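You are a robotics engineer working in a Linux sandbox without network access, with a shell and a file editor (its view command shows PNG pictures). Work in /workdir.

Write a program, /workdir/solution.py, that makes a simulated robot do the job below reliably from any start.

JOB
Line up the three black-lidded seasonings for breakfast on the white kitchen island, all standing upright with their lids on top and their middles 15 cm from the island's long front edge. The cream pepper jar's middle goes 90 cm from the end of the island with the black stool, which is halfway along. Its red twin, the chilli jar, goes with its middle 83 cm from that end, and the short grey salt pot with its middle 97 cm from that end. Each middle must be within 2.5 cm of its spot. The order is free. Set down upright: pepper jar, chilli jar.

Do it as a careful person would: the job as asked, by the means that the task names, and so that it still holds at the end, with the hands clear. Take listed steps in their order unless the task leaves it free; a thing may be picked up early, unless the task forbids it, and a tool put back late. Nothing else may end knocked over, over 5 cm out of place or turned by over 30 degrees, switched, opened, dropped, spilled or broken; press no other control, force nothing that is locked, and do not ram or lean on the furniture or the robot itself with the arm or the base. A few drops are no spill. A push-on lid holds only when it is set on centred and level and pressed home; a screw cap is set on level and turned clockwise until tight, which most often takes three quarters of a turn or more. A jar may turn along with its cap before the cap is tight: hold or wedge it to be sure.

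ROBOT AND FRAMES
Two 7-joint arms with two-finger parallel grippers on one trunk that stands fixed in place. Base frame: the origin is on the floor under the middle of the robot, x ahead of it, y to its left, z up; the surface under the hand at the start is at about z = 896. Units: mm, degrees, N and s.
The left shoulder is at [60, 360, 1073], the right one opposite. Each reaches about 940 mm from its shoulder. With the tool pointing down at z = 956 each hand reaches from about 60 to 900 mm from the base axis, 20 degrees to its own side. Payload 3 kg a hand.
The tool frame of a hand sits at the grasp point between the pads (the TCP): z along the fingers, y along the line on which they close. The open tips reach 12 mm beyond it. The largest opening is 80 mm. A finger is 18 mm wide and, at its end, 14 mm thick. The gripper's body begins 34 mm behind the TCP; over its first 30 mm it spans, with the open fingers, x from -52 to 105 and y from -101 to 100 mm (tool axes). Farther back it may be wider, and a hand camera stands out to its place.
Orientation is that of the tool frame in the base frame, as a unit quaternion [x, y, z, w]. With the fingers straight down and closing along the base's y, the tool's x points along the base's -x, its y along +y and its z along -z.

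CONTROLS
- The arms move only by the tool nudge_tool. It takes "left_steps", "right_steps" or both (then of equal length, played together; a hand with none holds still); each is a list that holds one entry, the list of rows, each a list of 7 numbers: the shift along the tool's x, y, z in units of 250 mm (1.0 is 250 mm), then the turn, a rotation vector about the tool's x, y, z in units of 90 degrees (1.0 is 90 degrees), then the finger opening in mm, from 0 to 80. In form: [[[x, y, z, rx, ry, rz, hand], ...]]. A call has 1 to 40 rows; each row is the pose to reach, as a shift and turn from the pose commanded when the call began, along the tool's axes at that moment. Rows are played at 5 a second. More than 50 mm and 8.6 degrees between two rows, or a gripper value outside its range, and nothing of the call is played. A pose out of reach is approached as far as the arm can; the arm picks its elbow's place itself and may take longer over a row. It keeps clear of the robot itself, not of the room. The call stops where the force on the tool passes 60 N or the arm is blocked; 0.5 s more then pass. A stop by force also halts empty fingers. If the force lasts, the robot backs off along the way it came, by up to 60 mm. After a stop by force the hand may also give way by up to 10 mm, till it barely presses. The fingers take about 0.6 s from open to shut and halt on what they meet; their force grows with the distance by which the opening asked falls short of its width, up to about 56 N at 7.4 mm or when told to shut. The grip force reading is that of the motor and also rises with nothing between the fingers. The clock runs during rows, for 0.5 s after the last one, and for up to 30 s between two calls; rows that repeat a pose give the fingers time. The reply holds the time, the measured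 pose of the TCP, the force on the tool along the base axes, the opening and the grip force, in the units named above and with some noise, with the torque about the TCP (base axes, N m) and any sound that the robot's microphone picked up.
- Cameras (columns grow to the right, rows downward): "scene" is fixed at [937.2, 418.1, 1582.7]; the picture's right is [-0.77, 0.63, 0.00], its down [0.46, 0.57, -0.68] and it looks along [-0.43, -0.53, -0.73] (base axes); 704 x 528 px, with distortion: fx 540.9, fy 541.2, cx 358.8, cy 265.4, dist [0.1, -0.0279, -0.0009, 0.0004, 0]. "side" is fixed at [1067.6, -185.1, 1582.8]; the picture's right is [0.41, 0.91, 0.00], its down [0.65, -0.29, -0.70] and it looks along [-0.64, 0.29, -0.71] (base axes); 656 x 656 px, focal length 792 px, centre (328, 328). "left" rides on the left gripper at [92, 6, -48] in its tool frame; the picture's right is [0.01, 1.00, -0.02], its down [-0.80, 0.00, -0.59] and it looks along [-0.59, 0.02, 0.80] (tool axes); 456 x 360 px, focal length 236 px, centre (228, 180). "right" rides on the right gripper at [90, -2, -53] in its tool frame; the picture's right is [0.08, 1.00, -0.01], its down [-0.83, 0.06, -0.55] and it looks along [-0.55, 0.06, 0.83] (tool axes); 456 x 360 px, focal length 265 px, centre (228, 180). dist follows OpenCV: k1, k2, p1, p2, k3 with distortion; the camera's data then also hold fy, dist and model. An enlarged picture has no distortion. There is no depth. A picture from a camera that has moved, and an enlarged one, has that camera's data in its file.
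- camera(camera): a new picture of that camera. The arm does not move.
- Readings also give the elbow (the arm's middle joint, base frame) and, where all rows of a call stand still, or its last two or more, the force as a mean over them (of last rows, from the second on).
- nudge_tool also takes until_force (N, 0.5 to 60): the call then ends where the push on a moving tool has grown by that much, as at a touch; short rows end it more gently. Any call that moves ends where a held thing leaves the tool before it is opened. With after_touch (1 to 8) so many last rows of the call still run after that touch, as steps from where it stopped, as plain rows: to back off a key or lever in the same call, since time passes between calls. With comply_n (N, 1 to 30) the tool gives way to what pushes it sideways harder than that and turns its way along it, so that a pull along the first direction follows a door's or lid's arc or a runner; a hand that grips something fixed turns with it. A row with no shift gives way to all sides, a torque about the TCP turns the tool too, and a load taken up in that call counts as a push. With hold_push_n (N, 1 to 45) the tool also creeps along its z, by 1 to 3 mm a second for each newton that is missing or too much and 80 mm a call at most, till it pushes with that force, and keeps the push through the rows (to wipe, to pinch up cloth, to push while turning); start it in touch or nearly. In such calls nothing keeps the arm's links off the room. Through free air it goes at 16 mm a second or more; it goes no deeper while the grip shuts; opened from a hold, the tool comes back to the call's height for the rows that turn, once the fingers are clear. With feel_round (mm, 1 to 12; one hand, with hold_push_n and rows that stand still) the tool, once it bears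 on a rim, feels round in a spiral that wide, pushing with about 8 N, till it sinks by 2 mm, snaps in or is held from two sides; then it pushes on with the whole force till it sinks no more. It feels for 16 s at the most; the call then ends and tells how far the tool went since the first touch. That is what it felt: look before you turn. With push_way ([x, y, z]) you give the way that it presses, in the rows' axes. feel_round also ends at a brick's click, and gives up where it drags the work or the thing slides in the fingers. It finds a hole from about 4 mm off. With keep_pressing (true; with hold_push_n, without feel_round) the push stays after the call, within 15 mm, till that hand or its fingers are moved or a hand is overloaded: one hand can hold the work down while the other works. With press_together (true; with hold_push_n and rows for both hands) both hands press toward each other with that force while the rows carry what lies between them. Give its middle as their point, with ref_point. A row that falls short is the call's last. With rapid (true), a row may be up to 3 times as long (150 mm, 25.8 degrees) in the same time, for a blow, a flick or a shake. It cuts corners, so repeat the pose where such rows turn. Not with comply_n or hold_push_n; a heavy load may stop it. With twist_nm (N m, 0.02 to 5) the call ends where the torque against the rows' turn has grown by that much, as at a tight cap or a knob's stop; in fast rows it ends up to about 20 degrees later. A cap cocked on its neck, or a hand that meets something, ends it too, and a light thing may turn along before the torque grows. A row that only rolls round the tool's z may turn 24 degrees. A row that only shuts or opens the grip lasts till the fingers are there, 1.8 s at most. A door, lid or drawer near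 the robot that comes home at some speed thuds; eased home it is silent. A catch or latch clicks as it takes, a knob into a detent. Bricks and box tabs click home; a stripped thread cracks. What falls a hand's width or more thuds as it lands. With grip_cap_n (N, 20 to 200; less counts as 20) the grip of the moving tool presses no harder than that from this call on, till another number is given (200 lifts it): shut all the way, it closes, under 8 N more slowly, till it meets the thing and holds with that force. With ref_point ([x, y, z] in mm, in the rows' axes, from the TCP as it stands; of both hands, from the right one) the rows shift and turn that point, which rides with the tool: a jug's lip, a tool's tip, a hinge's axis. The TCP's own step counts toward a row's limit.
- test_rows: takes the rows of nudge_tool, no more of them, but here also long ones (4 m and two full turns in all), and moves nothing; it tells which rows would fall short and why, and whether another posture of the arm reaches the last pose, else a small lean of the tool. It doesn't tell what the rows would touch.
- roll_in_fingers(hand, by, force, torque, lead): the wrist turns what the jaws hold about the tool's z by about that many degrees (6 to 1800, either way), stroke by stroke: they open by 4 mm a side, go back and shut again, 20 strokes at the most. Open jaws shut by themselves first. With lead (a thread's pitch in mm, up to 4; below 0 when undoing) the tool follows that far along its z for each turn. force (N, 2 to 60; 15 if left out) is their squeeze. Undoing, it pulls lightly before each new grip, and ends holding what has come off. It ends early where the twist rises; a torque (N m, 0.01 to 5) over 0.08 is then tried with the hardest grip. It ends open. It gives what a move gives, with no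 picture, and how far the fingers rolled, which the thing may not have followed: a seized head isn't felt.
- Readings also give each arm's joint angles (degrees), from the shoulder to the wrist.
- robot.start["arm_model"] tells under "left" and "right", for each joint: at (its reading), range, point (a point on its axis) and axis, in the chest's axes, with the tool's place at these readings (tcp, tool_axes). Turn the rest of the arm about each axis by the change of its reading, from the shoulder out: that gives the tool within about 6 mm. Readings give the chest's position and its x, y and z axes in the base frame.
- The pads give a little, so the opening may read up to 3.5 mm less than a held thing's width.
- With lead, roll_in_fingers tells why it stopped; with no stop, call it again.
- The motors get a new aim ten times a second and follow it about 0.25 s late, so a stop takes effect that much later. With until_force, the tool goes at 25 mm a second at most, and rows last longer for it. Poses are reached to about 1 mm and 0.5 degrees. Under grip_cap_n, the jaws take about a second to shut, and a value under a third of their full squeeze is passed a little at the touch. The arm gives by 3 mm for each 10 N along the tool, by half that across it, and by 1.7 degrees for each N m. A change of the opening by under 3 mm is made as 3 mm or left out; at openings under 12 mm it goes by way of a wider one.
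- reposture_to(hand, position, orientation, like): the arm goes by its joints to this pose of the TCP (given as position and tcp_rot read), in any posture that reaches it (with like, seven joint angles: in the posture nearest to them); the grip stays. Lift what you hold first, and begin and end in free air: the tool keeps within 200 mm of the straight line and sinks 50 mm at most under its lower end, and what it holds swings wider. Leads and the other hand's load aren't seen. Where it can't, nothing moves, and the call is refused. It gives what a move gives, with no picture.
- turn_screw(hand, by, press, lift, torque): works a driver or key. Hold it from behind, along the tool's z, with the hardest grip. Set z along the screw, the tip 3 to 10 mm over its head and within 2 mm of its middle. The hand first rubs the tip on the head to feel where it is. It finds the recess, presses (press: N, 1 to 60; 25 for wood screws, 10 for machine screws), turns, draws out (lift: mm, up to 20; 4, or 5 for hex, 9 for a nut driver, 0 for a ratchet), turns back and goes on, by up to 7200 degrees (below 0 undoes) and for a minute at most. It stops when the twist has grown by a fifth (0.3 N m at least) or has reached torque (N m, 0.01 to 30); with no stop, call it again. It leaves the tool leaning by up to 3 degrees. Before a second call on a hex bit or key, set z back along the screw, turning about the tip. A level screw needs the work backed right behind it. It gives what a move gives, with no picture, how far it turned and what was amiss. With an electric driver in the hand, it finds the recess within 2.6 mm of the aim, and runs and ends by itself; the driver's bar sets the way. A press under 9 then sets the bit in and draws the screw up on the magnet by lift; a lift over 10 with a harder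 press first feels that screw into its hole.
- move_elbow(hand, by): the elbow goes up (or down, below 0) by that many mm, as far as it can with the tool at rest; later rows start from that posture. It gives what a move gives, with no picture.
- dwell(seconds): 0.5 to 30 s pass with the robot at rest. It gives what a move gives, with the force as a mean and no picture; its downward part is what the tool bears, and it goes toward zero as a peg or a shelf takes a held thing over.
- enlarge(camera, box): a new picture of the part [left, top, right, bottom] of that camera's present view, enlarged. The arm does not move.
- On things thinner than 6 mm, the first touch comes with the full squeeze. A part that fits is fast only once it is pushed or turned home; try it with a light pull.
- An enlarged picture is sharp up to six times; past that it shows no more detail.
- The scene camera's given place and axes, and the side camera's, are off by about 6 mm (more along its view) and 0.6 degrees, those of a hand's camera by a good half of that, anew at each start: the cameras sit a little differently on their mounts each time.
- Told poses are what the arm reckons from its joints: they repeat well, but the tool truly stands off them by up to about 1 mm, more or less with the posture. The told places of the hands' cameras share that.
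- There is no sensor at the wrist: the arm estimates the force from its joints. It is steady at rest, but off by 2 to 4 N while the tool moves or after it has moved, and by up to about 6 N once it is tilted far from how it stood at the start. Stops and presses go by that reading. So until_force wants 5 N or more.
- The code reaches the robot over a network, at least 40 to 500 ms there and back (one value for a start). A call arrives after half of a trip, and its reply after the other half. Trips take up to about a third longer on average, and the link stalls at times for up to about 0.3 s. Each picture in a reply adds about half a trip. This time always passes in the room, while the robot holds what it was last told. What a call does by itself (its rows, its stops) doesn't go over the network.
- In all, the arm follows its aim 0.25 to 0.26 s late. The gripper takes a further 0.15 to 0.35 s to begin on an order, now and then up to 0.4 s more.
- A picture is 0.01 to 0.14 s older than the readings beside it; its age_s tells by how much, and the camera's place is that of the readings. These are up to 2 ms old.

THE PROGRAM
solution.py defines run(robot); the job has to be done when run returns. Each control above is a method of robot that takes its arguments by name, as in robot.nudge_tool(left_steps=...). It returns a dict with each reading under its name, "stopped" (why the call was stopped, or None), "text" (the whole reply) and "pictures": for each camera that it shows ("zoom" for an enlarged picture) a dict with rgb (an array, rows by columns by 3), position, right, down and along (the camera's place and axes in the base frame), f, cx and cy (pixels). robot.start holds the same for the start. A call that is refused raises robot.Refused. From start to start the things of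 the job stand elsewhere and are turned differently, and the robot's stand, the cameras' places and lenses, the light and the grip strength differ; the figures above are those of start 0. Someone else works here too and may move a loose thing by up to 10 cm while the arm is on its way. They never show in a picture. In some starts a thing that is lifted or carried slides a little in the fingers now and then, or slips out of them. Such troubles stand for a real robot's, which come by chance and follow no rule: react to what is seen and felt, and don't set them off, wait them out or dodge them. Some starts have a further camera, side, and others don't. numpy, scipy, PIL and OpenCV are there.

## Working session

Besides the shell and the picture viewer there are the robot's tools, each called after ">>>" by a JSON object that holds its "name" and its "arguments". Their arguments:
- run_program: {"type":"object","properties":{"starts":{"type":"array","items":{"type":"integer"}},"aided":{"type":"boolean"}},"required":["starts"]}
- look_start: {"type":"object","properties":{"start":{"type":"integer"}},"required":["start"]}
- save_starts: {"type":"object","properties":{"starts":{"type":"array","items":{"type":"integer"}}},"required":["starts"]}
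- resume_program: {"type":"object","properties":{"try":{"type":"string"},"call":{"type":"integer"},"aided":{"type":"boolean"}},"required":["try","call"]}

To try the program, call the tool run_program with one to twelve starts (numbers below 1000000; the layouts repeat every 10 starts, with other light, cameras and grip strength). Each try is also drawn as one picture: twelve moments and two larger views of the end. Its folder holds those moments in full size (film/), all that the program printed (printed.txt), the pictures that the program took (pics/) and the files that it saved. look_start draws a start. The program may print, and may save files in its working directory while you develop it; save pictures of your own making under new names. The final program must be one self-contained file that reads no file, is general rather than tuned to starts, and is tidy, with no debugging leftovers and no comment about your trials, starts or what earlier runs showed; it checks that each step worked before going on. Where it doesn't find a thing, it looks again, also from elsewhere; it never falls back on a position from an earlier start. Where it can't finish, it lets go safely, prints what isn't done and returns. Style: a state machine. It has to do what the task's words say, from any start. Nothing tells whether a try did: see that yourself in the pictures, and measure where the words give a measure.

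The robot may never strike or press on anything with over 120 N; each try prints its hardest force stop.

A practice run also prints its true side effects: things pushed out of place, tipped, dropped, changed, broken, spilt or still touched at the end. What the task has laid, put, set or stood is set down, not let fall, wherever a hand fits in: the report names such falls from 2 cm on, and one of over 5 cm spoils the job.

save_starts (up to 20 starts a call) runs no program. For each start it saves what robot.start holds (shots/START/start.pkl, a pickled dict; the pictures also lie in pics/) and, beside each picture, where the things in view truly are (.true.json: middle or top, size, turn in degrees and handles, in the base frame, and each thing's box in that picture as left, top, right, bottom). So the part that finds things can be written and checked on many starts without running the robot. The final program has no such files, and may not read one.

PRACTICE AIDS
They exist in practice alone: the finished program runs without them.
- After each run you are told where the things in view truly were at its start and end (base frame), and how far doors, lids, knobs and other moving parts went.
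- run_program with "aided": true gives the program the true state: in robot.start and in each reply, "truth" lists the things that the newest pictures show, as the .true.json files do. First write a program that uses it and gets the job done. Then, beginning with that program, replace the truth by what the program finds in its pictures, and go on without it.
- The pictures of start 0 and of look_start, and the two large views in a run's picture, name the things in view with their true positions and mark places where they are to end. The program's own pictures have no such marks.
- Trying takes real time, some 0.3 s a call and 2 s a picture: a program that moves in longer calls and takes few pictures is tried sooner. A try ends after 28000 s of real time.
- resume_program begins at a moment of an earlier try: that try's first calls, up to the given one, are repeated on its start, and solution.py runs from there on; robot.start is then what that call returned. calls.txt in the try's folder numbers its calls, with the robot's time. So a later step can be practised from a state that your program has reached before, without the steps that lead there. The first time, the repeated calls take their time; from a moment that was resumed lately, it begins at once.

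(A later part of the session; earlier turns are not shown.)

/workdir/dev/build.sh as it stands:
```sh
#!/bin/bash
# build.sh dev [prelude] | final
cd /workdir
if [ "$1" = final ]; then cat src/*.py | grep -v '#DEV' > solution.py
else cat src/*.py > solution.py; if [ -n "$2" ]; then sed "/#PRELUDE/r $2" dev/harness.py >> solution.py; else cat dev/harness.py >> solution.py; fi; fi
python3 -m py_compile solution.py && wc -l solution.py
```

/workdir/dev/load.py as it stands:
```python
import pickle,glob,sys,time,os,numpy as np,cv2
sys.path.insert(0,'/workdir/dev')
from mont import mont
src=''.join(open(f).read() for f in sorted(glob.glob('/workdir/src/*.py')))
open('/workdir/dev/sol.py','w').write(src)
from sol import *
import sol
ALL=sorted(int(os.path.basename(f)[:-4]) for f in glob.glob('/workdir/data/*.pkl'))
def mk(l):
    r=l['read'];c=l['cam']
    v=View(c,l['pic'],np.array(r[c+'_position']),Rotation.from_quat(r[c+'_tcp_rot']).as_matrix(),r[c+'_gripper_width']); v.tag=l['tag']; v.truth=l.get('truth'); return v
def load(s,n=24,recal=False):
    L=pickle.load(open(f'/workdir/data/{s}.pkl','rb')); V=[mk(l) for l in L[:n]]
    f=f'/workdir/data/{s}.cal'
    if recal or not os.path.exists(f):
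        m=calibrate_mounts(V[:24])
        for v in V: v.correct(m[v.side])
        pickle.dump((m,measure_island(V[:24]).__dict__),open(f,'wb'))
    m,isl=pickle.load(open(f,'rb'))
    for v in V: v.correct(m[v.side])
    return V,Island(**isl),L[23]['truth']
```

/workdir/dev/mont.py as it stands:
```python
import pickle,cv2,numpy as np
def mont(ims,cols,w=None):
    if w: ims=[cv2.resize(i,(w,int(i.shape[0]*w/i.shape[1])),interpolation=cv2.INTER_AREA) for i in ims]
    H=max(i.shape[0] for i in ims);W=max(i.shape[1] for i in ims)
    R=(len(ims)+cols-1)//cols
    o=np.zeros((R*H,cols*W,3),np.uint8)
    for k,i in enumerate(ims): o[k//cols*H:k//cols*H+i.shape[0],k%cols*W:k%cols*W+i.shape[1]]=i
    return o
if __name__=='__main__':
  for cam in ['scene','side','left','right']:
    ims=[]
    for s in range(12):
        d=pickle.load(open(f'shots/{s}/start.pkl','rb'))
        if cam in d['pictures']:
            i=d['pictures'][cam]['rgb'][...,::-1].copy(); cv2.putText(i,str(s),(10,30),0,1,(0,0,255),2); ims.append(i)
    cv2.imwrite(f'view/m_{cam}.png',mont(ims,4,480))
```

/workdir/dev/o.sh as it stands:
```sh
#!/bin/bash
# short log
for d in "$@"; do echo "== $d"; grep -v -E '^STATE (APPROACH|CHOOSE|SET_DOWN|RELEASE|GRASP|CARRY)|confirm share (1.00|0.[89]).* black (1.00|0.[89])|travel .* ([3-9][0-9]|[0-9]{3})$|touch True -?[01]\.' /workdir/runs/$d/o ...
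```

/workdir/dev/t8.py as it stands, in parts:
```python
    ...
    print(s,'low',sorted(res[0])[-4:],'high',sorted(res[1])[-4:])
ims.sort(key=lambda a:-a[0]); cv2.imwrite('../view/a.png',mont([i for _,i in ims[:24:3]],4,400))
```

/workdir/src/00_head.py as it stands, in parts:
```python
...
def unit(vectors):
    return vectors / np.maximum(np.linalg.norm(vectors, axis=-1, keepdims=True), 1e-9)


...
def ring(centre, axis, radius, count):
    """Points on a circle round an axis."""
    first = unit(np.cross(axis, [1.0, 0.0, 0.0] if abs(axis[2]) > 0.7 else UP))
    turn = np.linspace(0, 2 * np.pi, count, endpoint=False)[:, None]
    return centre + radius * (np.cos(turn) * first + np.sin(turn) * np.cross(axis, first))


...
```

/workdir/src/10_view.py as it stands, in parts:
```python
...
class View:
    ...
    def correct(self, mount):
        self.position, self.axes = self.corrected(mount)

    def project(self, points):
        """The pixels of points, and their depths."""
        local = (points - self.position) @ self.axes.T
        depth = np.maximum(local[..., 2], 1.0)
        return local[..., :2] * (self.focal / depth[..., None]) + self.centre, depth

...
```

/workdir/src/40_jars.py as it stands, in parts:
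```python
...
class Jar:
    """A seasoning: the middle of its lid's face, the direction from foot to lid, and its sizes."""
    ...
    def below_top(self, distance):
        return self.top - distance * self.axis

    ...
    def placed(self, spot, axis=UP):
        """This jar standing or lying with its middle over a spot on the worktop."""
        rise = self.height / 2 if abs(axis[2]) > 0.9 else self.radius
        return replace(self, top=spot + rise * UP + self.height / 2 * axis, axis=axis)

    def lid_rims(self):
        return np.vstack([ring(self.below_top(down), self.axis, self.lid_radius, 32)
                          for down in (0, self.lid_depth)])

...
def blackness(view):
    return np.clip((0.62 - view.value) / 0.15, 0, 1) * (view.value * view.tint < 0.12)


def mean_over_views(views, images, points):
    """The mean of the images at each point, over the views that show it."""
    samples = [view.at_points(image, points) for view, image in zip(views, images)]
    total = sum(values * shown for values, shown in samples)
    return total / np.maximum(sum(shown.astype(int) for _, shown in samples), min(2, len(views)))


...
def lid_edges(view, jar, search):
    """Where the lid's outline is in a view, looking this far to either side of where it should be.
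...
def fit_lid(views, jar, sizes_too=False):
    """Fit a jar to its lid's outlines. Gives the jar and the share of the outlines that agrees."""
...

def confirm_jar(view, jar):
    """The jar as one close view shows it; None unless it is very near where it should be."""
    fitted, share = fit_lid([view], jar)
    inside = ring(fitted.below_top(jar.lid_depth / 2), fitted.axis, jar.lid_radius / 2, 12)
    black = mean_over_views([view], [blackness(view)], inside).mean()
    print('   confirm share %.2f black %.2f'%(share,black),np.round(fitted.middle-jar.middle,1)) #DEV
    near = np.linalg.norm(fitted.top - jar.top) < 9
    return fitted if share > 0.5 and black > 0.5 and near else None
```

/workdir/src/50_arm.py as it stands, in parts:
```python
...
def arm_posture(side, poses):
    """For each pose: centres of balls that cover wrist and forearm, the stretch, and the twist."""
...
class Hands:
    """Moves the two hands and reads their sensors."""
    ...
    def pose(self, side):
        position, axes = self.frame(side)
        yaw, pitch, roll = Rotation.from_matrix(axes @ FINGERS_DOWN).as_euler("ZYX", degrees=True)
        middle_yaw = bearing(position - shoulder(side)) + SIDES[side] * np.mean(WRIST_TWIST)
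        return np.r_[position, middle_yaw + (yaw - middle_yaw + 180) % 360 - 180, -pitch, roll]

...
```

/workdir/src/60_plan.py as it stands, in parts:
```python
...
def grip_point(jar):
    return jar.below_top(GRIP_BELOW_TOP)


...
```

```bash
cd /workdir && dev/o.sh 009_start30 009_start36 | cut -c1-150
```

```text
== 009_start30
   way chilli jar right 34.0 5 [66. -1. 42.]
   way chilli jar right 80.0 4 [70. -1. 42.]
   way chilli jar right 34.0 3 [71. 22. 64.]
   PRE right [ 631 -207  971   46   50    0] [ 699 -237  919  -55  -40    0]
   test right hand would fall short: row 8, 9, 10, 11, 12, 13, 14, 15 (row 8: joint 7 at its end (1 is at the shoulder); short by 13.0 mm and 51.0 deg
   way chilli jar right 34.0 8 [82. -1. 35.]
   way chilli jar right 80.0 8 [82. -1. 35.]
   way chilli jar right 34.0 3 [71. 32. 90.]
   PRE right [ 631 -207  971   46   50    0] [ 662 -264  919  -53  -40    0]
   test right hand would fall short: row 8, 9, 10, 11, 12, 13, 14, 15 (row 8: joint 7 at its end (1 is at the shoulder); short by 9.0 mm and 57.0 degr
   way chilli jar right 34.0 2 [71. 54. 54.]
   PRE right [ 631 -207  971   46   50    0] [ 683 -254  919   93  -40    0]
   confirm share 0.79 black 1.00 [1.9 2.7 0. ]
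   confirm share 0.53 black 1.00 [ -4.3 -11.5   0. ]
PRE fail the chilli jar or something near it is not as last seen
   way chilli jar right 34.0 4 [82. 26. 45.]
   PRE right [ 631 -207  971   91   50    0] [ 723 -161  919  -64  -40    0]
   confirm share 0.65 black 1.00 [0.  2.9 0. ]
   confirm share 0.65 black 1.00 [-1.4 -8.3  0. ]
PRE fail a hand fell short
   touch True 3.5
   confirm share 0.56 black 1.00 [0.4 5.1 0. ]
   way chilli jar right 34.0 2 [77. 24. 27.]
   PRE right [ 631 -202  971   91   50    0] [ 765 -148  919  103  -40    0]
   confirm share 0.68 black 1.00 [0.3 0.9 0. ]
   confirm share 0.59 black 1.00 [-1.6 -9.   0. ]
PRE fail the chilli jar or something near it is not as last seen
   way chilli jar right 34.0 7 [79. -1. 55.]
   way chilli jar right 80.0 5 [79. -1. 55.]
   way chilli jar right 34.0 4 [79. -2. 38.]
   way chilli jar right 80.0 4 [79. -2. 38.]
   way chilli jar right 34.0 7 [79. 34. 80.]
   PRE right [ 631 -204  971  -58  -70    0] [ 716 -222  919  100   20    0]
   TRUTH moved chilli jar [638.0, -289.0, 975.0] [716.0, -216.0, 972.0] 15 held call 135
   TRUTH moved chilli jar [716.0, -215.0, 972.0] [710.0, -188.0, 951.0] 90 held call 138
   way chilli jar right 34.0 2 [76. 67. 67.]
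   PRE right [ 715 -218  919  100    0    0] [ 657 -241  919   82    0    0]
   call 154 ['stopped in row 6 (right hand): the held thing left the tool; the commanded pose is now the measured one']
PRE fail stopped in row 6 (right hand): the held thing left the tool; the commanded pose is now the measured one
   way chilli jar right 34.0 2 [86. 29. 29.]
   PRE right [ 724 -222  919  101    0    0] [ 653 -243  919  -59    0    0]
   TRUTH moved chilli jar [713.0, -231.0, 951.0] [669.0, -270.0, 948.0] 86 held call 186
   touch True 5.5
   touch True 5.4
   TRUTH moved chilli jar [669.0, -270.0, 921.0] [670.0, -270.0, 919.0] 90 held call 191
=== PRELUDE OVER chilli jar [ 670 -270  919] 121
STATE SURVEY 278.3
STATE LOOK 278.3
   way pepper jar right 34.0 3 [111.  42.  72.]
   plan pepper jar right [606 -83 972  16   0] [ 788 -460  972    1    0] 38.6
   way chilli jar right 34.0 3 [159.  -1.  57.]
   way chilli jar left 34.0 3 [159.  22.  58.]
   plan chilli jar left [ 654 -243  919  -58   20] [ 713   87  971 -118  -70] 19.5
   TRUTH moved chilli jar [688.0, 3.0, 952.0] [700.0, 61.0, 965.0] 67 held call 253
   TRUTH moved chilli jar [700.0, 60.0, 965.0] [714.0, 88.0, 972.0] 1 held call 256
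   touch True 2.1
   way salt pot left 34.0 8 [40. 26. 49.]
   plan salt pot left [704 194 922 -43  10] [717 -52 922 -43  10] 34.6
   touch True 16.0
   touch True 15.9
   way pepper jar right 34.0 6 [72. 20. 20.]
   plan pepper jar right [ 789 -460  972   46   10] [715  17 972  76  10] 34.5
STATE LOOK 483.7
Done: the salt pot stands 1 mm from its spot.
Done: the chilli jar stands 1 mm from its spot.
Done: the pepper jar stands 1 mm from its spot.
real 826 cpu 48 spots [[717.4, -52.4, 897.3], [713.5, 87.6, 897.3], [715.5, 17.6, 897.3]]
== 009_start36
   way pepper jar left 34.0 4 [39. 25. 54.]
   PRE left [ 760 -168  971  -44   50    0] [ 652  105  919 -134  -40    0]
   confirm share 0.79 black 1.00 [0.3 0.8 0. ]
   TRUTH moved white pepper jar [652.0, 105.0, 974.0] [675.0, 128.0, 950.0] 90 held call 61
   confirm share 0.76 black 1.00 [ 1.9 -0.9  0. ]
   way pepper jar right 34.0 6 [53. 22. 22.]
   PRE right [654 104 919  45  20   0] [ 768 -256  919    5   20    0]
=== PRELUDE OVER pepper jar [ 799 -252  919] -175
STATE SURVEY 140.8
STATE LOOK 140.8
   way salt pot left 34.0 4 [52. 29. 51.]
   plan salt pot left [772 207 920 -44  10] [709 -60 920 -89  10] 35.5
   way pepper jar right 34.0 10 [22.  8. 20.]
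   way pepper jar right 34.0 2 [ 22.  19. 132.]
   plan pepper jar right [ 769 -255  919    5   20] [ 630 -442  919   90   20] 29.6
   way pepper jar right 34.0 14 [142.  -1.  20.]
   way pepper jar right 34.0 11 [135.   8.  20.]
   way pepper jar right 34.0 2 [142.  14.  87.]
   plan pepper jar right [ 630 -440  919  -91  -40] [ 700 -470  971  -44   50] 24.6
   test right hand would fall short: row 4, 5, 6 (row 4: joint 2, 7 at its end (1 is at the shoulder); short by 2.0 mm and 39.0 degrees; another postu
   way pepper jar right 34.0 11 [135.   8.  20.]
   way pepper jar right 34.0 3 [124. 121. 150.]
   plan pepper jar right [ 630 -440  919  -91    0] [ 630 -502  919  -89    0] 36.2
   test right hand would fall short: row 3, 4, 5 (row 3: joint 2, 7 at its end (1 is at the shoulder); short by 2.0 mm and 24.0 degrees; another postu
   way pepper jar right 34.0 11 [135.   8.  20.]
   way pepper jar right 34.0 3 [124. 121. 150.]
   plan pepper jar right [ 630 -440  919   88    0] [ 630 -502  919   90    0] 34.7
   way pepper jar right 34.0 14 [126.  -1.  20.]
   way pepper jar right 34.0 11 [141.   8.  20.]
   way pepper jar right 34.0 2 [126.  14.  87.]
   plan pepper jar right [ 630 -502  919  -89  -40] [ 700 -470  971  -44   50] 24.9
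   confirm share 0.76 black 1.00 [ 2.  -1.2  0. ]
   TRUTH moved white pepper jar [631.0, -468.0, 950.0] [681.0, -450.0, 966.0] 60 held call 189
   TRUTH moved white pepper jar [681.0, -450.0, 968.0] [703.0, -472.0, 973.0] 1 held call 192
   touch True 2.5
   confirm share 0.74 black 1.00 [ 2.1 -2.2  0. ]
   way chilli jar right 34.0 5 [72. 30. 89.]
   plan chilli jar right [ 624 -149  970   30   10] [708  79 970  30  10] 38.2
   confirm share 0.59 black 1.00 [0.5 0.4 0. ]
   way pepper jar right 34.0 5 [97. 19. 19.]
   plan pepper jar right [ 704 -472  971   45   10] [708   9 971  75  10] 34.5
   confirm share 0.74 black 1.00 [-0.   0.4  0. ]
STATE LOOK 408.0
   change area right 471
   change area right 466
Done: the salt pot stands 1 mm from its spot.
Done: the chilli jar stands 2 mm from its spot.
Done: the pepper jar stands 0 mm from its spot.
real 723 cpu 66 spots [[709.0, -60.9, 896.4], [708.4, 79.1, 896.4], [708.7, 9.1, 896.4]]
```

```bash
cd /workdir/dev && cat > t9.py <<'E'
from load import *
np.set_printoptions(suppress=True,linewidth=200)
AM=pickle.load(open('../shots/0/start.pkl','rb'))['arm_model']
def pose_of(r,side):
    h=Hands.__new__(Hands); h.reading=r; return h.pose(side)
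def joints(side,q):
    m=AM[side]; R=np.eye(3); t=np.zeros(3); out=[]
    for a,p,ax,qq in zip(m['at'],m['point'],m['axis'],q):
        p=np.array(p); out.append(R@p+t); Rj=Rotation.from_rotvec(np.array(ax)*(qq-a),degrees=True).as_matrix(); t=t+R@(p-Rj@p); R=R@Rj
    return np.array(out)+[0,0,1073]
if __name__=='__main__':
  for d in sys.argv[1:]:
    L=pickle.load(open(f'../runs/{d}/log.pkl','rb')); rows=[]
    for l in L:
        r=l['read']; c=l['cam']; p=pose_of(r,c); P=joints(c,r[c+'_joint angles']); b=arm_posture(c,p)[0]
        true=P[4]+270*unit(P[3]-P[4]); rows.append((true[2]-b[-1,2],l['tag'],c,p.astype(int),P[3].astype(int),(P[4]-b[2]).astype(int),np.int32(r[c+'_joint angles'])))
    rows.sort(key=lambda r:r[0]); print(d,'min elbow z',min(r[4][2] for r in rows),int(rows[0][0]),*rows[0][1:])
E
python3 t9.py 007_start20 007_start24 008_start2{1,2,3,5,6,7,8,9} 009_start30 009_start36
cat > t10.py <<'E'
from load import *
import io,contextlib
np.set_printoptions(suppress=True,linewidth=200)
out=[]
for d in sys.argv[1:]:
    L=pickle.load(open(f'../runs/{d}/log.pkl','rb')); st=pickle.load(open(f'../runs/{d}/state.pkl','rb'))
    for l in L[24:]:
        r=l['read'];c=l['cam']; tcp=np.array(r[c+'_position'])
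        if r[c+'_gripper_width']<60: continue
        for n,j in st['jars'].items():
            t=[t for m,t in l['truth'].items() if n in m][0]
            if t['tilt']>3: continue
            j=Jar(**j); j=j.placed(np.r_[t['centre'][:2],st['island']['z']]); dist=np.linalg.norm(grip_point(j)-tcp)
            R=Rotation.from_quat(r[c+'_tcp_rot']).as_matrix()
            if not 30<dist<120 or np.linalg.norm(((grip_point(j)-tcp)@R)[:2])>15: continue
            v=mk(l); v.correct(st['mounts'][c]); f,share=fit_lid([v],j)
            im=v.rgb[...,::-1].copy()
            for p in v.project(f.lid_rims())[0]: cv2.circle(im,tuple(np.int32(np.clip(p,-999,999))),1,(0,255,0),-1)
            _,_,e,cl=lid_edges(v,f,3.)
            for p,k in zip(e,cl): cv2.circle(im,tuple(np.int32(p)),2,(0,0,255) if k else (255,0,0),-1)
            err=np.linalg.norm(f.top-j.top); cv2.putText(im,f'{d[9:]} {l["tag"]} s{share:.2f} e{err:.1f}',(5,20),0,0.7,(0,0,255),2); out.append((share,err,im))
print(len(out),'share',np.round(sorted(o[0] for o in out)[:14],2),'err',np.round(sorted(o[1] for o in out)[-14:],1))
cv2.imwrite('../view/a.png',mont([o[2] for o in sorted(out,key=lambda o:o[0]-o[1]/30)[:8]],4,400))
E
python3 t10.py 007_start20 007_start24 008_start2{1,2,3,5,6,7,8,9} 009_start30 009_start36
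```

```text
007_start20 min elbow z 1204 3 144 right [ 715   21 1081   46    0    0] [ 310 -230 1238] [ 2 -3  0] [ 23  45  12  50  -8  85 -13]
007_start24 min elbow z 1246 31 39 right [ 770 -180 1300  179  -24    0] [ 251 -326 1335] [ 0 -3  0] [   1   22   20   63  -16   71 -159]
008_start21 min elbow z 1219 31 39 right [ 770 -178 1300  179  -24    0] [ 252 -324 1334] [ 0 -4  0] [   2   22   19   62  -15   72 -159]
008_start22 min elbow z 1236 12 147 right [ 676  122 1210   46   19    0] [ 257 -209 1284] [0 0 0] [37 35  0 53  2 71 -9]
008_start23 min elbow z 1148 0 133 right [828  -9 919 -11  20   0] [ 326 -186 1148] [-3  6 -1] [ 39  63 -26  50  12  53  35]
008_start25 min elbow z 1192 5 120 right [733 121 996  81  19   0] [ 329 -219 1192] [ 1 -3  0] [ 21  54  21  52  -2  61 -47]
008_start26 min elbow z 1245 31 38 left [ 770  180 1300 -179  -24    0] [ 252  325 1334] [1 4 1] [   1   22   20   62  -16   72 -159]
008_start27 min elbow z 1176 7 65 left [ 703 -184  959   -6   20    0] [ 276  137 1176] [-1 -1  0] [ 49  57 -13  52   0  54  36]
008_start28 min elbow z 1201 7 222 left [ 788  259 1012  -86  -40    0] [ 327  222 1201] [0 0 0] [ 36  54 -36  56 -10  86 -74]
008_start29 min elbow z 1257 30 39 right [ 770 -180 1300  179  -24    0] [ 253 -324 1334] [ 1 -3  0] [   2   22   19   62  -15   72 -159]
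009_start30 min elbow z 1179 12 131 right [ 608 -294 1006  -16  -69   -1] [ 368 -366 1181] [ 1 23 12] [ -1  56   1  50  21 140  23]
009_start36 min elbow z 1212 32 130 left [ 709  -41 1029  -89   10    0] [ 315  267 1253] [ 5  9 -1] [ 11  43  28  67 -11  68 -53]
140 share [0.59 0.59 0.59 0.61 0.65 0.65 0.68 0.74 0.74 0.74 0.79 0.79 0.79 0.82] err [ 2.   2.1  2.2  2.3  2.4  2.6  2.6  2.9  3.   3.3  3.4  5.1  6.2 15.2]
```

View /workdir/view/a.png

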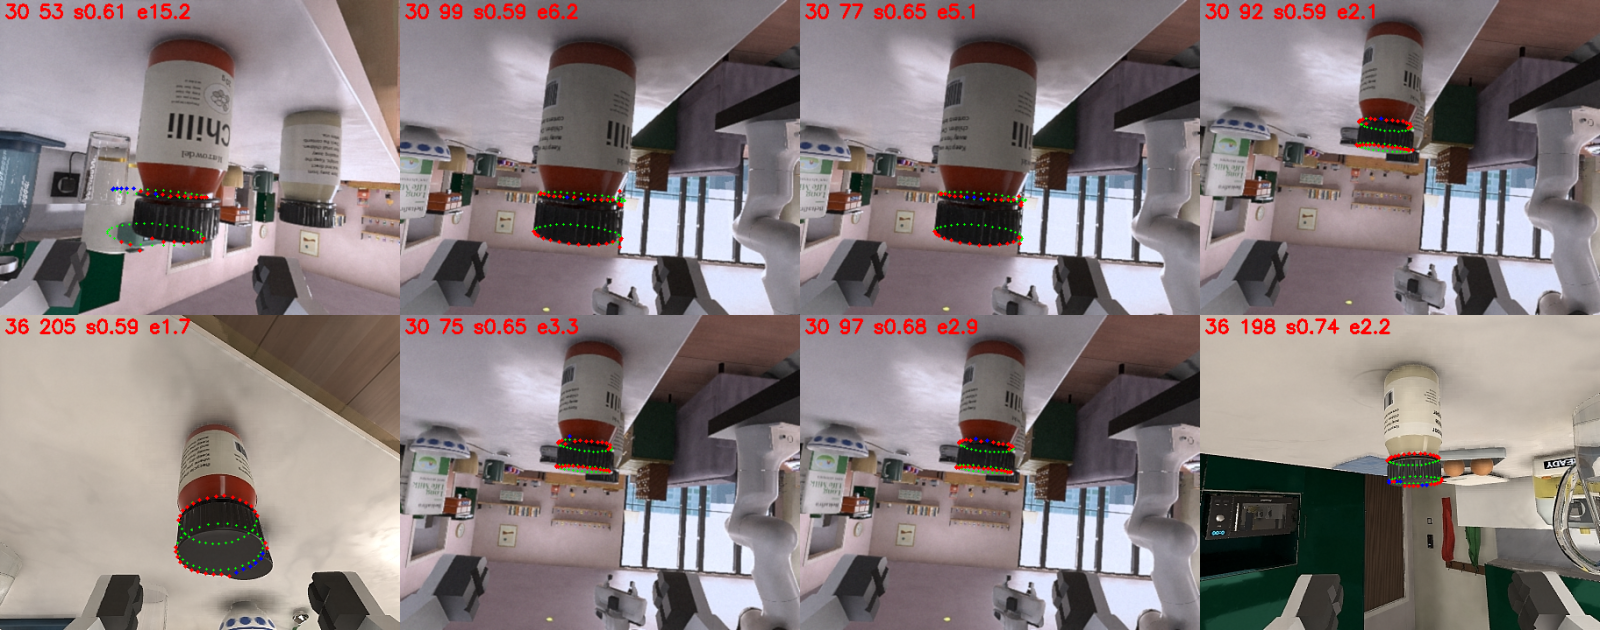

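```bash
cd /workdir && python3 - <<'E'
s=open('src/40_jars.py').read(); i=s.index('def confirm_jar')
open('src/40_jars.py','w').write(s[:i]+'''def confirm_jar(view, jar):
    """The jar as one close view shows it; None unless it is very near where it should be.

    A flat view or a broken outline gives no better place: then the lid only has to be there.
    """
    def black_share(trial):
        inside = ring(trial.below_top(trial.lid_depth / 2), trial.axis, 0.7 * trial.lid_radius, 16)
        return mean_over_views([view], [blackness(view)], inside).mean()

    fitted, share = fit_lid([view], jar)
    print('   confirm share %.2f black %.2f'%(share,black_share(fitted)),round(black_share(jar),2),np.round(fitted.top-jar.top,1)) #DEV
    if share < 0.75 or unit(view.position - jar.top)[2] < 0.4:
        return jar if black_share(jar) > 0.7 else None
    return fitted if np.linalg.norm(fitted.top - jar.top) < 9 and black_share(fitted) > 0.4 else None


''')
E
dev/build.sh dev
cat > dev/o.sh <<'E'
#!/bin/bash
for d in "$@"; do echo "== $d"; grep -v -E '^STATE (APPROACH|CHOOSE|SET_DOWN|RELEASE|GRASP|CARRY|SURVEY 0.0|RECOVER|LOOK)|confirm share (1.00|0.[89]).* black (1.00|0.[89])|travel .* ([3-9][0-9]|[0-9]{3})$|touch True -?[012]\.|^Done.* [0-4] mm|way .* 34.0 .*\[ *[0-9]+\. +(1[6-9]|[2-9][0-9]|[0-9]{3})\.|plan .* (2[5-9]|3[0-9])\.[0-9]$|^real' /workdir/runs/$d/out.txt | cut -c1-125 | uniq; done
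E
```

```text
1434 solution.py
```

>>> {"name": "run_program", "arguments": {"starts": [23,28,41,42,43,44,45,46,47,48,49,40], "aided": true}}

```text
start 23: the program ran to its end; ended at 260 s after 175 calls; force stops 0; side effects: none; picture: runs/010_start23/film.png
truly, at the start (base frame, mm): white pepper jar middle [759.0, -107.0, 940.0], turned -98.0 degrees; island front top [705.0, 29.0, 893.0], turned -176.0 degrees; chilli jar middle [853.0, -307.0, 940.0], turned 172.0 degrees; salt pot middle [827.0, -10.0, 913.0], turned -152.0 degrees; seaweed box middle [678.0, 285.0, 978.0], turned 61.0 degrees; tea cup middle [873.0, 392.0, 928.0], turned 176.0 degrees; used capsule bowl middle [918.0, 141.0, 919.0], turned 164.0 degrees; teaspoon middle [953.0, 272.0, 901.0], turned -153.0 degrees; long life milk carton middle [1021.0, 388.0, 994.0], turned -124.0 degrees; barley tea box middle [822.0, -439.0, 973.0], turned -108.0 degrees; coffee mug middle [903.0, 533.0, 933.0], turned -96.0 degrees
truly, at the end (base frame, mm): white pepper jar middle [729.0, 36.0, 940.0], turned -68.0 degrees; island front top [705.0, 29.0, 893.0], turned -176.0 degrees; chilli jar middle [723.0, 104.0, 940.0], turned -157.0 degrees; salt pot middle [733.0, -36.0, 913.0], turned -137.0 degrees; seaweed box middle [678.0, 285.0, 978.0], turned 61.0 degrees
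truly, parts that move: pour key slides from 0 (shut) to 2 (open) mm: -0 at the start, -0 to -0 on the way, -0 at the end; boil key slides from 0 (shut) to 2 (open) mm: -0 at the start, -0 to -0 on the way, -0 at the end; capsule lid turns from 0 (shut) to 105 (open) degrees: -0 at the start, -0 to -0 on the way, -0 at the end; egg steamer start key slides from 0 (shut) to 2 (open) mm: -0 at the start, -0 to -0 on the way, -0 at the end; egg steamer lid turns from 0 (shut) to 100 (open) degrees: -0 at the start, -0 to -0 on the way, -0 at the end

start 28: the program ran to its end; ended at 204 s after 133 calls; force stops 0; side effects: none; picture: runs/010_start28/film.png
truly, at the start (base frame, mm): white pepper jar middle [748.0, -387.0, 950.0], turned -164.0 degrees; island front top [725.0, 34.0, 906.0], turned -177.0 degrees; chilli jar middle [838.0, -328.0, 950.0], turned 170.0 degrees; salt pot middle [785.0, 332.0, 926.0], turned -94.0 degrees; pale ale can middle [787.0, 520.0, 981.0], turned 36.0 degrees; teaspoon middle [920.0, 345.0, 912.0], turned 137.0 degrees; used capsule bowl middle [972.0, 140.0, 931.0], turned 163.0 degrees; tea cup middle [958.0, 438.0, 941.0], turned -177.0 degrees; lid middle [1052.0, 373.0, 1107.0], turned -87.0 degrees; green tea pouch middle [890.0, -471.0, 981.0], turned -121.0 degrees
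truly, at the end (base frame, mm): white pepper jar middle [750.0, 36.0, 950.0], turned -149.0 degrees; island front top [725.0, 34.0, 906.0], turned -177.0 degrees; chilli jar middle [748.0, 106.0, 950.0], turned -160.0 degrees; salt pot middle [752.0, -35.0, 926.0], turned -108.0 degrees
truly, parts that move: boil key slides from 0 (shut) to 2 (open) mm: -0 at the start, -0 to -0 on the way, -0 at the end; pour key slides from 0 (shut) to 2 (open) mm: -0 at the start, -0 to -0 on the way, -0 at the end; egg steamer start key slides from 0 (shut) to 2 (open) mm: -0 at the start, -0 to -0 on the way, -0 at the end; sealing collar slides from 0 (shut) to 34 (open) mm: 0 at the start, 0 to 0 on the way, 0 at the end

start 41: the program ran to its end; ended at 250 s after 135 calls; force stops 0; side effects: none; picture: runs/010_start41/film.png
truly, at the start (base frame, mm): white pepper jar middle [603.0, -413.0, 939.0], turned 99.0 degrees; island front top [683.0, -22.0, 894.0], turned -180.0 degrees; chilli jar middle [677.0, -197.0, 939.0], turned 11.0 degrees; salt pot middle [603.0, 342.0, 913.0], turned -94.0 degrees; book middle [661.0, -586.0, 988.0], turned -125.0 degrees; water jug middle [915.0, -339.0, 998.0], turned -97.0 degrees; drinking glass middle [909.0, -131.0, 949.0], turned -180.0 degrees; teaspoon middle [874.0, 246.0, 901.0], turned -132.0 degrees
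truly, at the end (base frame, mm): white pepper jar middle [708.0, -23.0, 939.0], turned 114.0 degrees; island front top [683.0, -22.0, 894.0], turned -180.0 degrees; chilli jar middle [706.0, 47.0, 939.0], turned 11.0 degrees; salt pot middle [709.0, -92.0, 913.0], turned -109.0 degrees
truly, parts that move: boil key slides from 0 (shut) to 2 (open) mm: -0 at the start, -0 to -0 on the way, -0 at the end; pour key slides from 0 (shut) to 2 (open) mm: -0 at the start, -0 to -0 on the way, -0 at the end; sealing collar slides from 0 (shut) to 34 (open) mm: 0 at the start, 0 to 0 on the way, 0 at the end; capsule lid turns from 0 (shut) to 105 (open) degrees: -0 at the start, -0 to -0 on the way, -0 at the end

start 42: the program ran to its end; ended at 264 s after 155 calls; force stops 0; side effects: none; picture: runs/010_start42/film.png
truly, at the start (base frame, mm): white pepper jar middle [652.0, -132.0, 944.0], turned -150.0 degrees; island front top [654.0, 55.0, 899.0], turned -178.0 degrees; chilli jar middle [763.0, -490.0, 944.0], turned -87.0 degrees; salt pot middle [575.0, 130.0, 919.0], turned -20.0 degrees; rock sugar pouch middle [611.0, 356.0, 994.0], turned -116.0 degrees; mug middle [624.0, -292.0, 945.0], turned -144.0 degrees; water jug middle [919.0, -267.0, 1004.0], turned -88.0 degrees; teaspoon middle [861.0, 312.0, 906.0], turned -173.0 degrees; used capsule bowl middle [878.0, 92.0, 925.0], turned -178.0 degrees
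truly, at the end (base frame, mm): white pepper jar middle [677.0, 63.0, 944.0], turned -30.0 degrees; island front top [654.0, 55.0, 899.0], turned -178.0 degrees; chilli jar middle [674.0, 131.0, 944.0], turned -71.0 degrees; salt pot middle [678.0, -10.0, 919.0], turned -35.0 degrees; rock sugar pouch middle [611.0, 356.0, 994.0], turned -116.0 degrees; mug middle [624.0, -292.0, 945.0], turned -144.0 degrees
truly, parts that move: pour key slides from 0 (shut) to 2 (open) mm: -0 at the start, -0 to -0 on the way, -0 at the end; boil key slides from 0 (shut) to 2 (open) mm: -0 at the start, -0 to -0 on the way, -0 at the end; sealing collar slides from 0 (shut) to 34 (open) mm: 0 at the start, 0 to 0 on the way, 0 at the end; capsule lid turns from 0 (shut) to 105 (open) degrees: -0 at the start, -0 to -0 on the way, -0 at the end; egg steamer start key slides from 0 (shut) to 2 (open) mm: -0 at the start, -0 to -0 on the way, -0 at the end

start 43: the program ran to its end; ended at 215 s after 149 calls; force stops 0; side effects: none; picture: runs/010_start43/film.png
truly, at the start (base frame, mm): white pepper jar middle [759.0, -107.0, 940.0], turned -98.0 degrees; island front top [705.0, 30.0, 893.0], turned -176.0 degrees; chilli jar middle [854.0, -307.0, 940.0], turned 172.0 degrees; salt pot middle [827.0, -10.0, 913.0], turned -152.0 degrees; seaweed box middle [678.0, 285.0, 978.0], turned 61.0 degrees; barley tea box middle [822.0, -439.0, 973.0], turned -108.0 degrees; used capsule bowl middle [918.0, 141.0, 919.0], turned 164.0 degrees; tea cup middle [872.0, 392.0, 928.0], turned 176.0 degrees; water jug middle [1002.0, -243.0, 998.0], turned -31.0 degrees; drinking glass middle [937.0, -65.0, 948.0], turned -176.0 degrees
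truly, at the end (base frame, mm): white pepper jar middle [729.0, 30.0, 940.0], turned -68.0 degrees; island front top [705.0, 30.0, 893.0], turned -176.0 degrees; chilli jar middle [725.0, 102.0, 940.0], turned -158.0 degrees; salt pot middle [733.0, -37.0, 913.0], turned -138.0 degrees; seaweed box middle [678.0, 285.0, 978.0], turned 61.0 degrees
truly, parts that move: boil key slides from 0 (shut) to 2 (open) mm: -0 at the start, -0 to -0 on the way, -0 at the end; pour key slides from 0 (shut) to 2 (open) mm: -0 at the start, -0 to -0 on the way, -0 at the end; capsule lid turns from 0 (shut) to 105 (open) degrees: -0 at the start, -0 to -0 on the way, -0 at the end; egg steamer start key slides from 0 (shut) to 2 (open) mm: -0 at the start, -0 to -0 on the way, -0 at the end; egg steamer lid turns from 0 (shut) to 100 (open) degrees: -0 at the start, -0 to -0 on the way, -0 at the end

start 44: the program ran to its end; ended at 228 s after 138 calls; force stops 0; side effects: none; picture: runs/010_start44/film.png
truly, at the start (base frame, mm): white pepper jar middle [728.0, -154.0, 941.0], turned 151.0 degrees; island front top [689.0, 5.0, 896.0], turned -179.0 degrees; chilli jar middle [771.0, -382.0, 941.0], turned 85.0 degrees; salt pot middle [620.0, 445.0, 915.0], turned -79.0 degrees; mug middle [722.0, -574.0, 942.0], turned 80.0 degrees; tea cup middle [818.0, 369.0, 931.0], turned -157.0 degrees; water jug middle [984.0, -283.0, 1000.0], turned -89.0 degrees
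truly, at the end (base frame, mm): white pepper jar middle [713.0, 3.0, 941.0], turned 151.0 degrees; island front top [689.0, 5.0, 896.0], turned -179.0 degrees; chilli jar middle [711.0, 73.0, 941.0], turned 100.0 degrees; salt pot middle [713.0, -65.0, 915.0], turned -109.0 degrees
truly, parts that move: boil key slides from 0 (shut) to 2 (open) mm: -0 at the start, -0 to -0 on the way, -0 at the end; pour key slides from 0 (shut) to 2 (open) mm: -0 at the start, -0 to -0 on the way, -0 at the end; gas valve key slides from 0 (shut) to 2 (open) mm: -0 at the start, -0 to -0 on the way, -0 at the end; sealing collar slides from 0 (shut) to 34 (open) mm: 0 at the start, 0 to 0 on the way, 0 at the end; egg steamer start key slides from 0 (shut) to 2 (open) mm: -0 at the start, -0 to -0 on the way, -0 at the end

start 45: the program ran to its end; ended at 226 s after 138 calls; force stops 0; side effects: none; picture: runs/010_start45/film.png
truly, at the start (base frame, mm): white pepper jar middle [833.0, -261.0, 941.0], turned -149.0 degrees; island front top [709.0, 117.0, 896.0], turned -174.0 degrees; chilli jar middle [677.0, -240.0, 941.0], turned -91.0 degrees; salt pot middle [574.0, 437.0, 916.0], turned -88.0 degrees; water jug middle [939.0, -161.0, 1001.0], turned -79.0 degrees; dryer sheets box middle [755.0, -464.0, 966.0], turned -170.0 degrees; drinking glass middle [945.0, 31.0, 951.0], turned -174.0 degrees
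truly, at the end (base frame, mm): white pepper jar middle [734.0, 122.0, 941.0], turned -104.0 degrees; island front top [709.0, 117.0, 896.0], turned -174.0 degrees; chilli jar middle [726.0, 190.0, 941.0], turned -76.0 degrees; salt pot middle [739.0, 52.0, 916.0], turned -89.0 degrees
truly, parts that move: pour key slides from 0 (shut) to 2 (open) mm: -0 at the start, -0 to -0 on the way, -0 at the end; boil key slides from 0 (shut) to 2 (open) mm: -0 at the start, -0 to -0 on the way, -0 at the end; egg steamer start key slides from 0 (shut) to 2 (open) mm: -0 at the start, -0 to -0 on the way, -0 at the end

start 46: the program ran to its end; ended at 176 s after 125 calls; force stops 0; side effects: none; picture: runs/010_start46/film.png
truly, at the start (base frame, mm): white pepper jar middle [761.0, -169.0, 940.0], turned 168.0 degrees; island front top [684.0, 8.0, 894.0], turned -180.0 degrees; chilli jar middle [624.0, -150.0, 940.0], turned 115.0 degrees; salt pot middle [773.0, 207.0, 914.0], turned -1.0 degrees
truly, at the end (base frame, mm): white pepper jar middle [707.0, 6.0, 940.0], turned -162.0 degrees; island front top [684.0, 8.0, 894.0], turned -180.0 degrees; chilli jar middle [710.0, 76.0, 940.0], turned 116.0 degrees; salt pot middle [711.0, -65.0, 914.0], turned -46.0 degrees
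truly, parts that move: boil key slides from 0 (shut) to 2 (open) mm: -0 at the start, -0 to -0 on the way, -0 at the end; pour key slides from 0 (shut) to 2 (open) mm: -0 at the start, -0 to -0 on the way, -0 at the end; sealing collar slides from 0 (shut) to 34 (open) mm: 0 at the start, 0 to 0 on the way, 0 at the end; capsule lid turns from 0 (shut) to 105 (open) degrees: -0 at the start, -0 to -0 on the way, -0 at the end

start 47: the program ran to its end; ended at 499 s after 268 calls; force stops 0; side effects: none; picture: runs/010_start47/film.png
truly, at the start (base frame, mm): white pepper jar middle [586.0, -259.0, 954.0], turned -61.0 degrees; island front top [687.0, -112.0, 908.0], turned 173.0 degrees; chilli jar middle [657.0, -437.0, 954.0], turned -81.0 degrees; salt pot middle [820.0, 237.0, 928.0], turned -125.0 degrees; teaspoon middle [888.0, 115.0, 914.0], turned -170.0 degrees; seafood noodle cup middle [697.0, 436.0, 960.0], turned -3.0 degrees; tea cup middle [944.0, 221.0, 943.0], turned 131.0 degrees
truly, at the end (base frame, mm): white pepper jar middle [711.0, -117.0, 954.0], turned -1.0 degrees; island front top [687.0, -112.0, 908.0], turned 173.0 degrees; chilli jar middle [720.0, -47.0, 954.0], turned -51.0 degrees; salt pot middle [704.0, -186.0, 928.0], turned -151.0 degrees; seafood noodle cup middle [697.0, 436.0, 960.0], turned -3.0 degrees
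truly, parts that move: sealing collar slides from 0 (shut) to 34 (open) mm: 0 at the start, 0 to 0 on the way, 0 at the end; pour key slides from 0 (shut) to 2 (open) mm: -0 at the start, -0 to -0 on the way, -0 at the end; boil key slides from 0 (shut) to 2 (open) mm: -0 at the start, -0 to -0 on the way, -0 at the end; foam key slides from 0 (shut) to 2 (open) mm: -0 at the start, -0 to -0 on the way, -0 at the end

start 48: the program ran to its end; ended at 222 s after 160 calls; force stops 0; side effects: none; picture: runs/010_start48/film.png
truly, at the start (base frame, mm): white pepper jar middle [748.0, -387.0, 950.0], turned -164.0 degrees; island front top [725.0, 34.0, 906.0], turned -177.0 degrees; chilli jar middle [838.0, -328.0, 950.0], turned 170.0 degrees; salt pot middle [785.0, 332.0, 926.0], turned -94.0 degrees; used capsule bowl middle [972.0, 140.0, 931.0], turned 163.0 degrees; teaspoon middle [920.0, 345.0, 912.0], turned 137.0 degrees; pale ale can middle [787.0, 520.0, 981.0], turned 36.0 degrees; drinking glass middle [955.0, -63.0, 961.0], turned -177.0 degrees; tea cup middle [958.0, 438.0, 941.0], turned -177.0 degrees; lid middle [1052.0, 373.0, 1107.0], turned -87.0 degrees
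truly, at the end (base frame, mm): white pepper jar middle [749.0, 34.0, 950.0], turned -106.0 degrees; island front top [725.0, 34.0, 906.0], turned -177.0 degrees; chilli jar middle [744.0, 104.0, 950.0], turned -160.0 degrees; salt pot middle [753.0, -36.0, 926.0], turned -94.0 degrees
truly, parts that move: boil key slides from 0 (shut) to 2 (open) mm: -0 at the start, -0 to -0 on the way, -0 at the end; pour key slides from 0 (shut) to 2 (open) mm: -0 at the start, -0 to -0 on the way, -0 at the end; foam key slides from 0 (shut) to 2 (open) mm: -0 at the start, -0 to -0 on the way, -0 at the end; egg steamer start key slides from 0 (shut) to 2 (open) mm: -0 at the start, -0 to -0 on the way, -0 at the end; sealing collar slides from 0 (shut) to 34 (open) mm: 0 at the start, 0 to 0 on the way, 0 at the end

start 49: the program ran to its end; ended at 223 s after 155 calls; force stops 0; side effects: none; picture: runs/010_start49/film.png
truly, at the start (base frame, mm): white pepper jar middle [637.0, -113.0, 949.0], turned 57.0 degrees; island front top [646.0, -5.0, 903.0], turned 180.0 degrees; chilli jar middle [758.0, -281.0, 949.0], turned -52.0 degrees; salt pot middle [561.0, 409.0, 923.0], turned 111.0 degrees; tea cup middle [796.0, 371.0, 938.0], turned 144.0 degrees; teaspoon middle [903.0, 227.0, 910.0], turned 136.0 degrees; water jug middle [896.0, -391.0, 1008.0], turned -34.0 degrees; used capsule bowl middle [897.0, 71.0, 928.0], turned -134.0 degrees; drinking glass middle [871.0, -116.0, 958.0], turned 180.0 degrees
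truly, at the end (base frame, mm): white pepper jar middle [671.0, -6.0, 949.0], turned 72.0 degrees; island front top [646.0, -5.0, 903.0], turned 180.0 degrees; chilli jar middle [670.0, 65.0, 949.0], turned -22.0 degrees; salt pot middle [670.0, -76.0, 923.0], turned 81.0 degrees
truly, parts that move: boil key slides from 0 (shut) to 2 (open) mm: -0 at the start, -0 to -0 on the way, -0 at the end; capsule lid turns from 0 (shut) to 105 (open) degrees: -0 at the start, -0 to -0 on the way, -0 at the end; pour key slides from 0 (shut) to 2 (open) mm: -0 at the start, -0 to -0 on the way, -0 at the end; sealing collar slides from 0 (shut) to 34 (open) mm: 0 at the start, 0 to 0 on the way, 0 at the end; egg steamer start key slides from 0 (shut) to 2 (open) mm: -0 at the start, -0 to -0 on the way, -0 at the end

start 40: the program ran to its end; ended at 199 s after 126 calls; force stops 0; side effects: none; picture: runs/010_start40/film.png
truly, at the start (base frame, mm): white pepper jar middle [606.0, -83.0, 941.0], turned 87.0 degrees; island front top [690.0, 18.0, 896.0], turned -178.0 degrees; chilli jar middle [631.0, -208.0, 941.0], turned -67.0 degrees; salt pot middle [704.0, 195.0, 916.0], turned 41.0 degrees; water jug middle [969.0, -361.0, 1001.0], turned -70.0 degrees; drinking glass middle [918.0, -86.0, 951.0], turned -178.0 degrees
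truly, at the end (base frame, mm): white pepper jar middle [714.0, 15.0, 941.0], turned 102.0 degrees; island front top [690.0, 18.0, 896.0], turned -178.0 degrees; chilli jar middle [712.0, 86.0, 941.0], turned -83.0 degrees; salt pot middle [716.0, -53.0, 916.0], turned -4.0 degrees
truly, parts that move: boil key slides from 0 (shut) to 2 (open) mm: -0 at the start, -0 to -0 on the way, -0 at the end; pour key slides from 0 (shut) to 2 (open) mm: -0 at the start, -0 to -0 on the way, -0 at the end; sealing collar slides from 0 (shut) to 34 (open) mm: 0 at the start, 0 to 0 on the way, 0 at the end; capsule lid turns from 0 (shut) to 105 (open) degrees: -0 at the start, -0 to -0 on the way, -0 at the end
```

```bash
cd /workdir && dev/o.sh $(ls runs | grep ^010_)
```

```text
== 010_start23
   call 52 ['stopped in row 6 (right hand): the held thing left the tool; the commanded pose is now the measured one']
CARRY was interrupted: stopped in row 6 (right hand): the held thing left the tool; the commanded pose is now the measured on
   plan chilli jar right [ 852 -306  973   33   10] [723 103 973  63  10] 22.7
   travel right 0 0 26
== 010_start28
   test left hand would fall short: row 4, 5, 6 (row 4: joint 7 at its end (1 is at the shoulder); short by 21.0 mm and 75.0 
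== 010_start40
== 010_start41
== 010_start42
   TRUTH moved salt pot [575.0, 130.0, 919.0] [625.0, 61.0, 919.0] 0  call 48
   confirm share 0.00 black 0.10 0.1 [0. 0. 0.]
GRASP was interrupted: the salt pot or something near it is not as last seen
== 010_start43
   confirm share 0.71 black 1.00 1.0 [0.3 0.1 0. ]
   plan chilli jar right [ 854 -306  971   33   10] [725 101 971  63  10] 20.6
   travel right 0 0 27
== 010_start44
   confirm share 0.68 black 1.00 1.0 [1.9 1.1 0. ]
   confirm share 0.53 black 0.86 0.91 [1.9 2.3 0. ]
   change area right 243
== 010_start45
   confirm share 0.53 black 1.00 1.0 [ 0.5 -0.   0. ]
== 010_start46
== 010_start47
   change area right 2452
Something on the worktop has been moved.
STATE TURN_BACK 94.1
   change area left 587
   change area right 2340
Something on the worktop has been moved.
STATE TURN_BACK 124.8
   touch True 18.7
   call 87 ['stopped in row 6 (left hand): the held thing left the tool; the commanded pose is now the measured one']
CARRY was interrupted: stopped in row 6 (left hand): the held thing left the tool; the commanded pose is now the measured one
   TRUTH moved salt pot [825.0, 236.0, 928.0] [806.0, 282.0, 928.0] 0  call 109
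   confirm share 0.00 black 0.24 0.24 [0. 0. 0.]
GRASP was interrupted: the salt pot or something near it is not as last seen
   TRUTH moved coffee capsule [1059.0, 565.0, 926.0] [1110.0, 559.0, 926.0] 0  call 132
   TRUTH moved coffee capsule [1110.0, 559.0, 926.0] [1066.0, 629.0, 926.0] 0  call 132
   TRUTH moved coffee capsule [1066.0, 629.0, 926.0] [1059.0, 565.0, 926.0] 0  call 133
   TRUTH moved coffee capsule [1059.0, 565.0, 926.0] [1110.0, 559.0, 926.0] 0  call 133
   TRUTH moved coffee capsule [1110.0, 559.0, 926.0] [1066.0, 629.0, 926.0] 0  call 133
   TRUTH moved coffee capsule [1066.0, 629.0, 926.0] [1059.0, 565.0, 926.0] 0  call 134
   TRUTH moved coffee capsule [1059.0, 565.0, 926.0] [1110.0, 559.0, 926.0] 0  call 134
   TRUTH moved coffee capsule [1110.0, 559.0, 926.0] [1066.0, 629.0, 926.0] 0  call 134
   TRUTH moved coffee capsule [1066.0, 629.0, 926.0] [1059.0, 565.0, 926.0] 0  call 135
   TRUTH moved coffee capsule [1059.0, 565.0, 926.0] [1110.0, 559.0, 926.0] 0  call 135
   TRUTH moved coffee capsule [1110.0, 559.0, 926.0] [1066.0, 629.0, 926.0] 0  call 135
   TRUTH moved coffee capsule [1066.0, 629.0, 926.0] [1059.0, 565.0, 926.0] 0  call 136
   TRUTH moved coffee capsule [1059.0, 565.0, 926.0] [1110.0, 559.0, 926.0] 0  call 136
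   TRUTH moved coffee capsule [1110.0, 559.0, 926.0] [1066.0, 629.0, 926.0] 0  call 136
   TRUTH moved coffee capsule [1066.0, 629.0, 926.0] [1059.0, 565.0, 926.0] 0  call 137
   TRUTH moved coffee capsule [1059.0, 565.0, 926.0] [1066.0, 629.0, 926.0] 0  call 137
   TRUTH moved coffee capsule [1066.0, 629.0, 926.0] [1059.0, 565.0, 926.0] 0  call 138
   TRUTH moved coffee capsule [1059.0, 565.0, 926.0] [1066.0, 629.0, 926.0] 0  call 138
   call 166 ['stopped in row 15 (right hand): the held thing left the tool; the commanded pose is now the measured one']
CARRY was interrupted: stopped in row 15 (right hand): the held thing left the tool; the commanded pose is now the measured o
   confirm share 0.79 black 1.00 1.0 [-0.1  0.2  0. ]
   confirm share 0.76 black 1.00 1.0 [-0.   0.3  0. ]
   call 217 ['stopped in row 8 (right hand): the held thing left the tool; the commanded pose is now the measured one']
CARRY was interrupted: stopped in row 8 (right hand): the held thing left the tool; the commanded pose is now the measured on
   confirm share 0.74 black 1.00 1.0 [-0.5  0.9  0. ]
   change area right 292
== 010_start48
   test left hand would fall short: row 3, 4, 5 (row 3: joint 7 at its end (1 is at the shoulder); short by 42.0 mm and 89.0 
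   call 106 ['stopped in row 6 (right hand): the held thing left the tool; the commanded pose is now the measured one']
CARRY was interrupted: stopped in row 6 (right hand): the held thing left the tool; the commanded pose is now the measured on
== 010_start49
```

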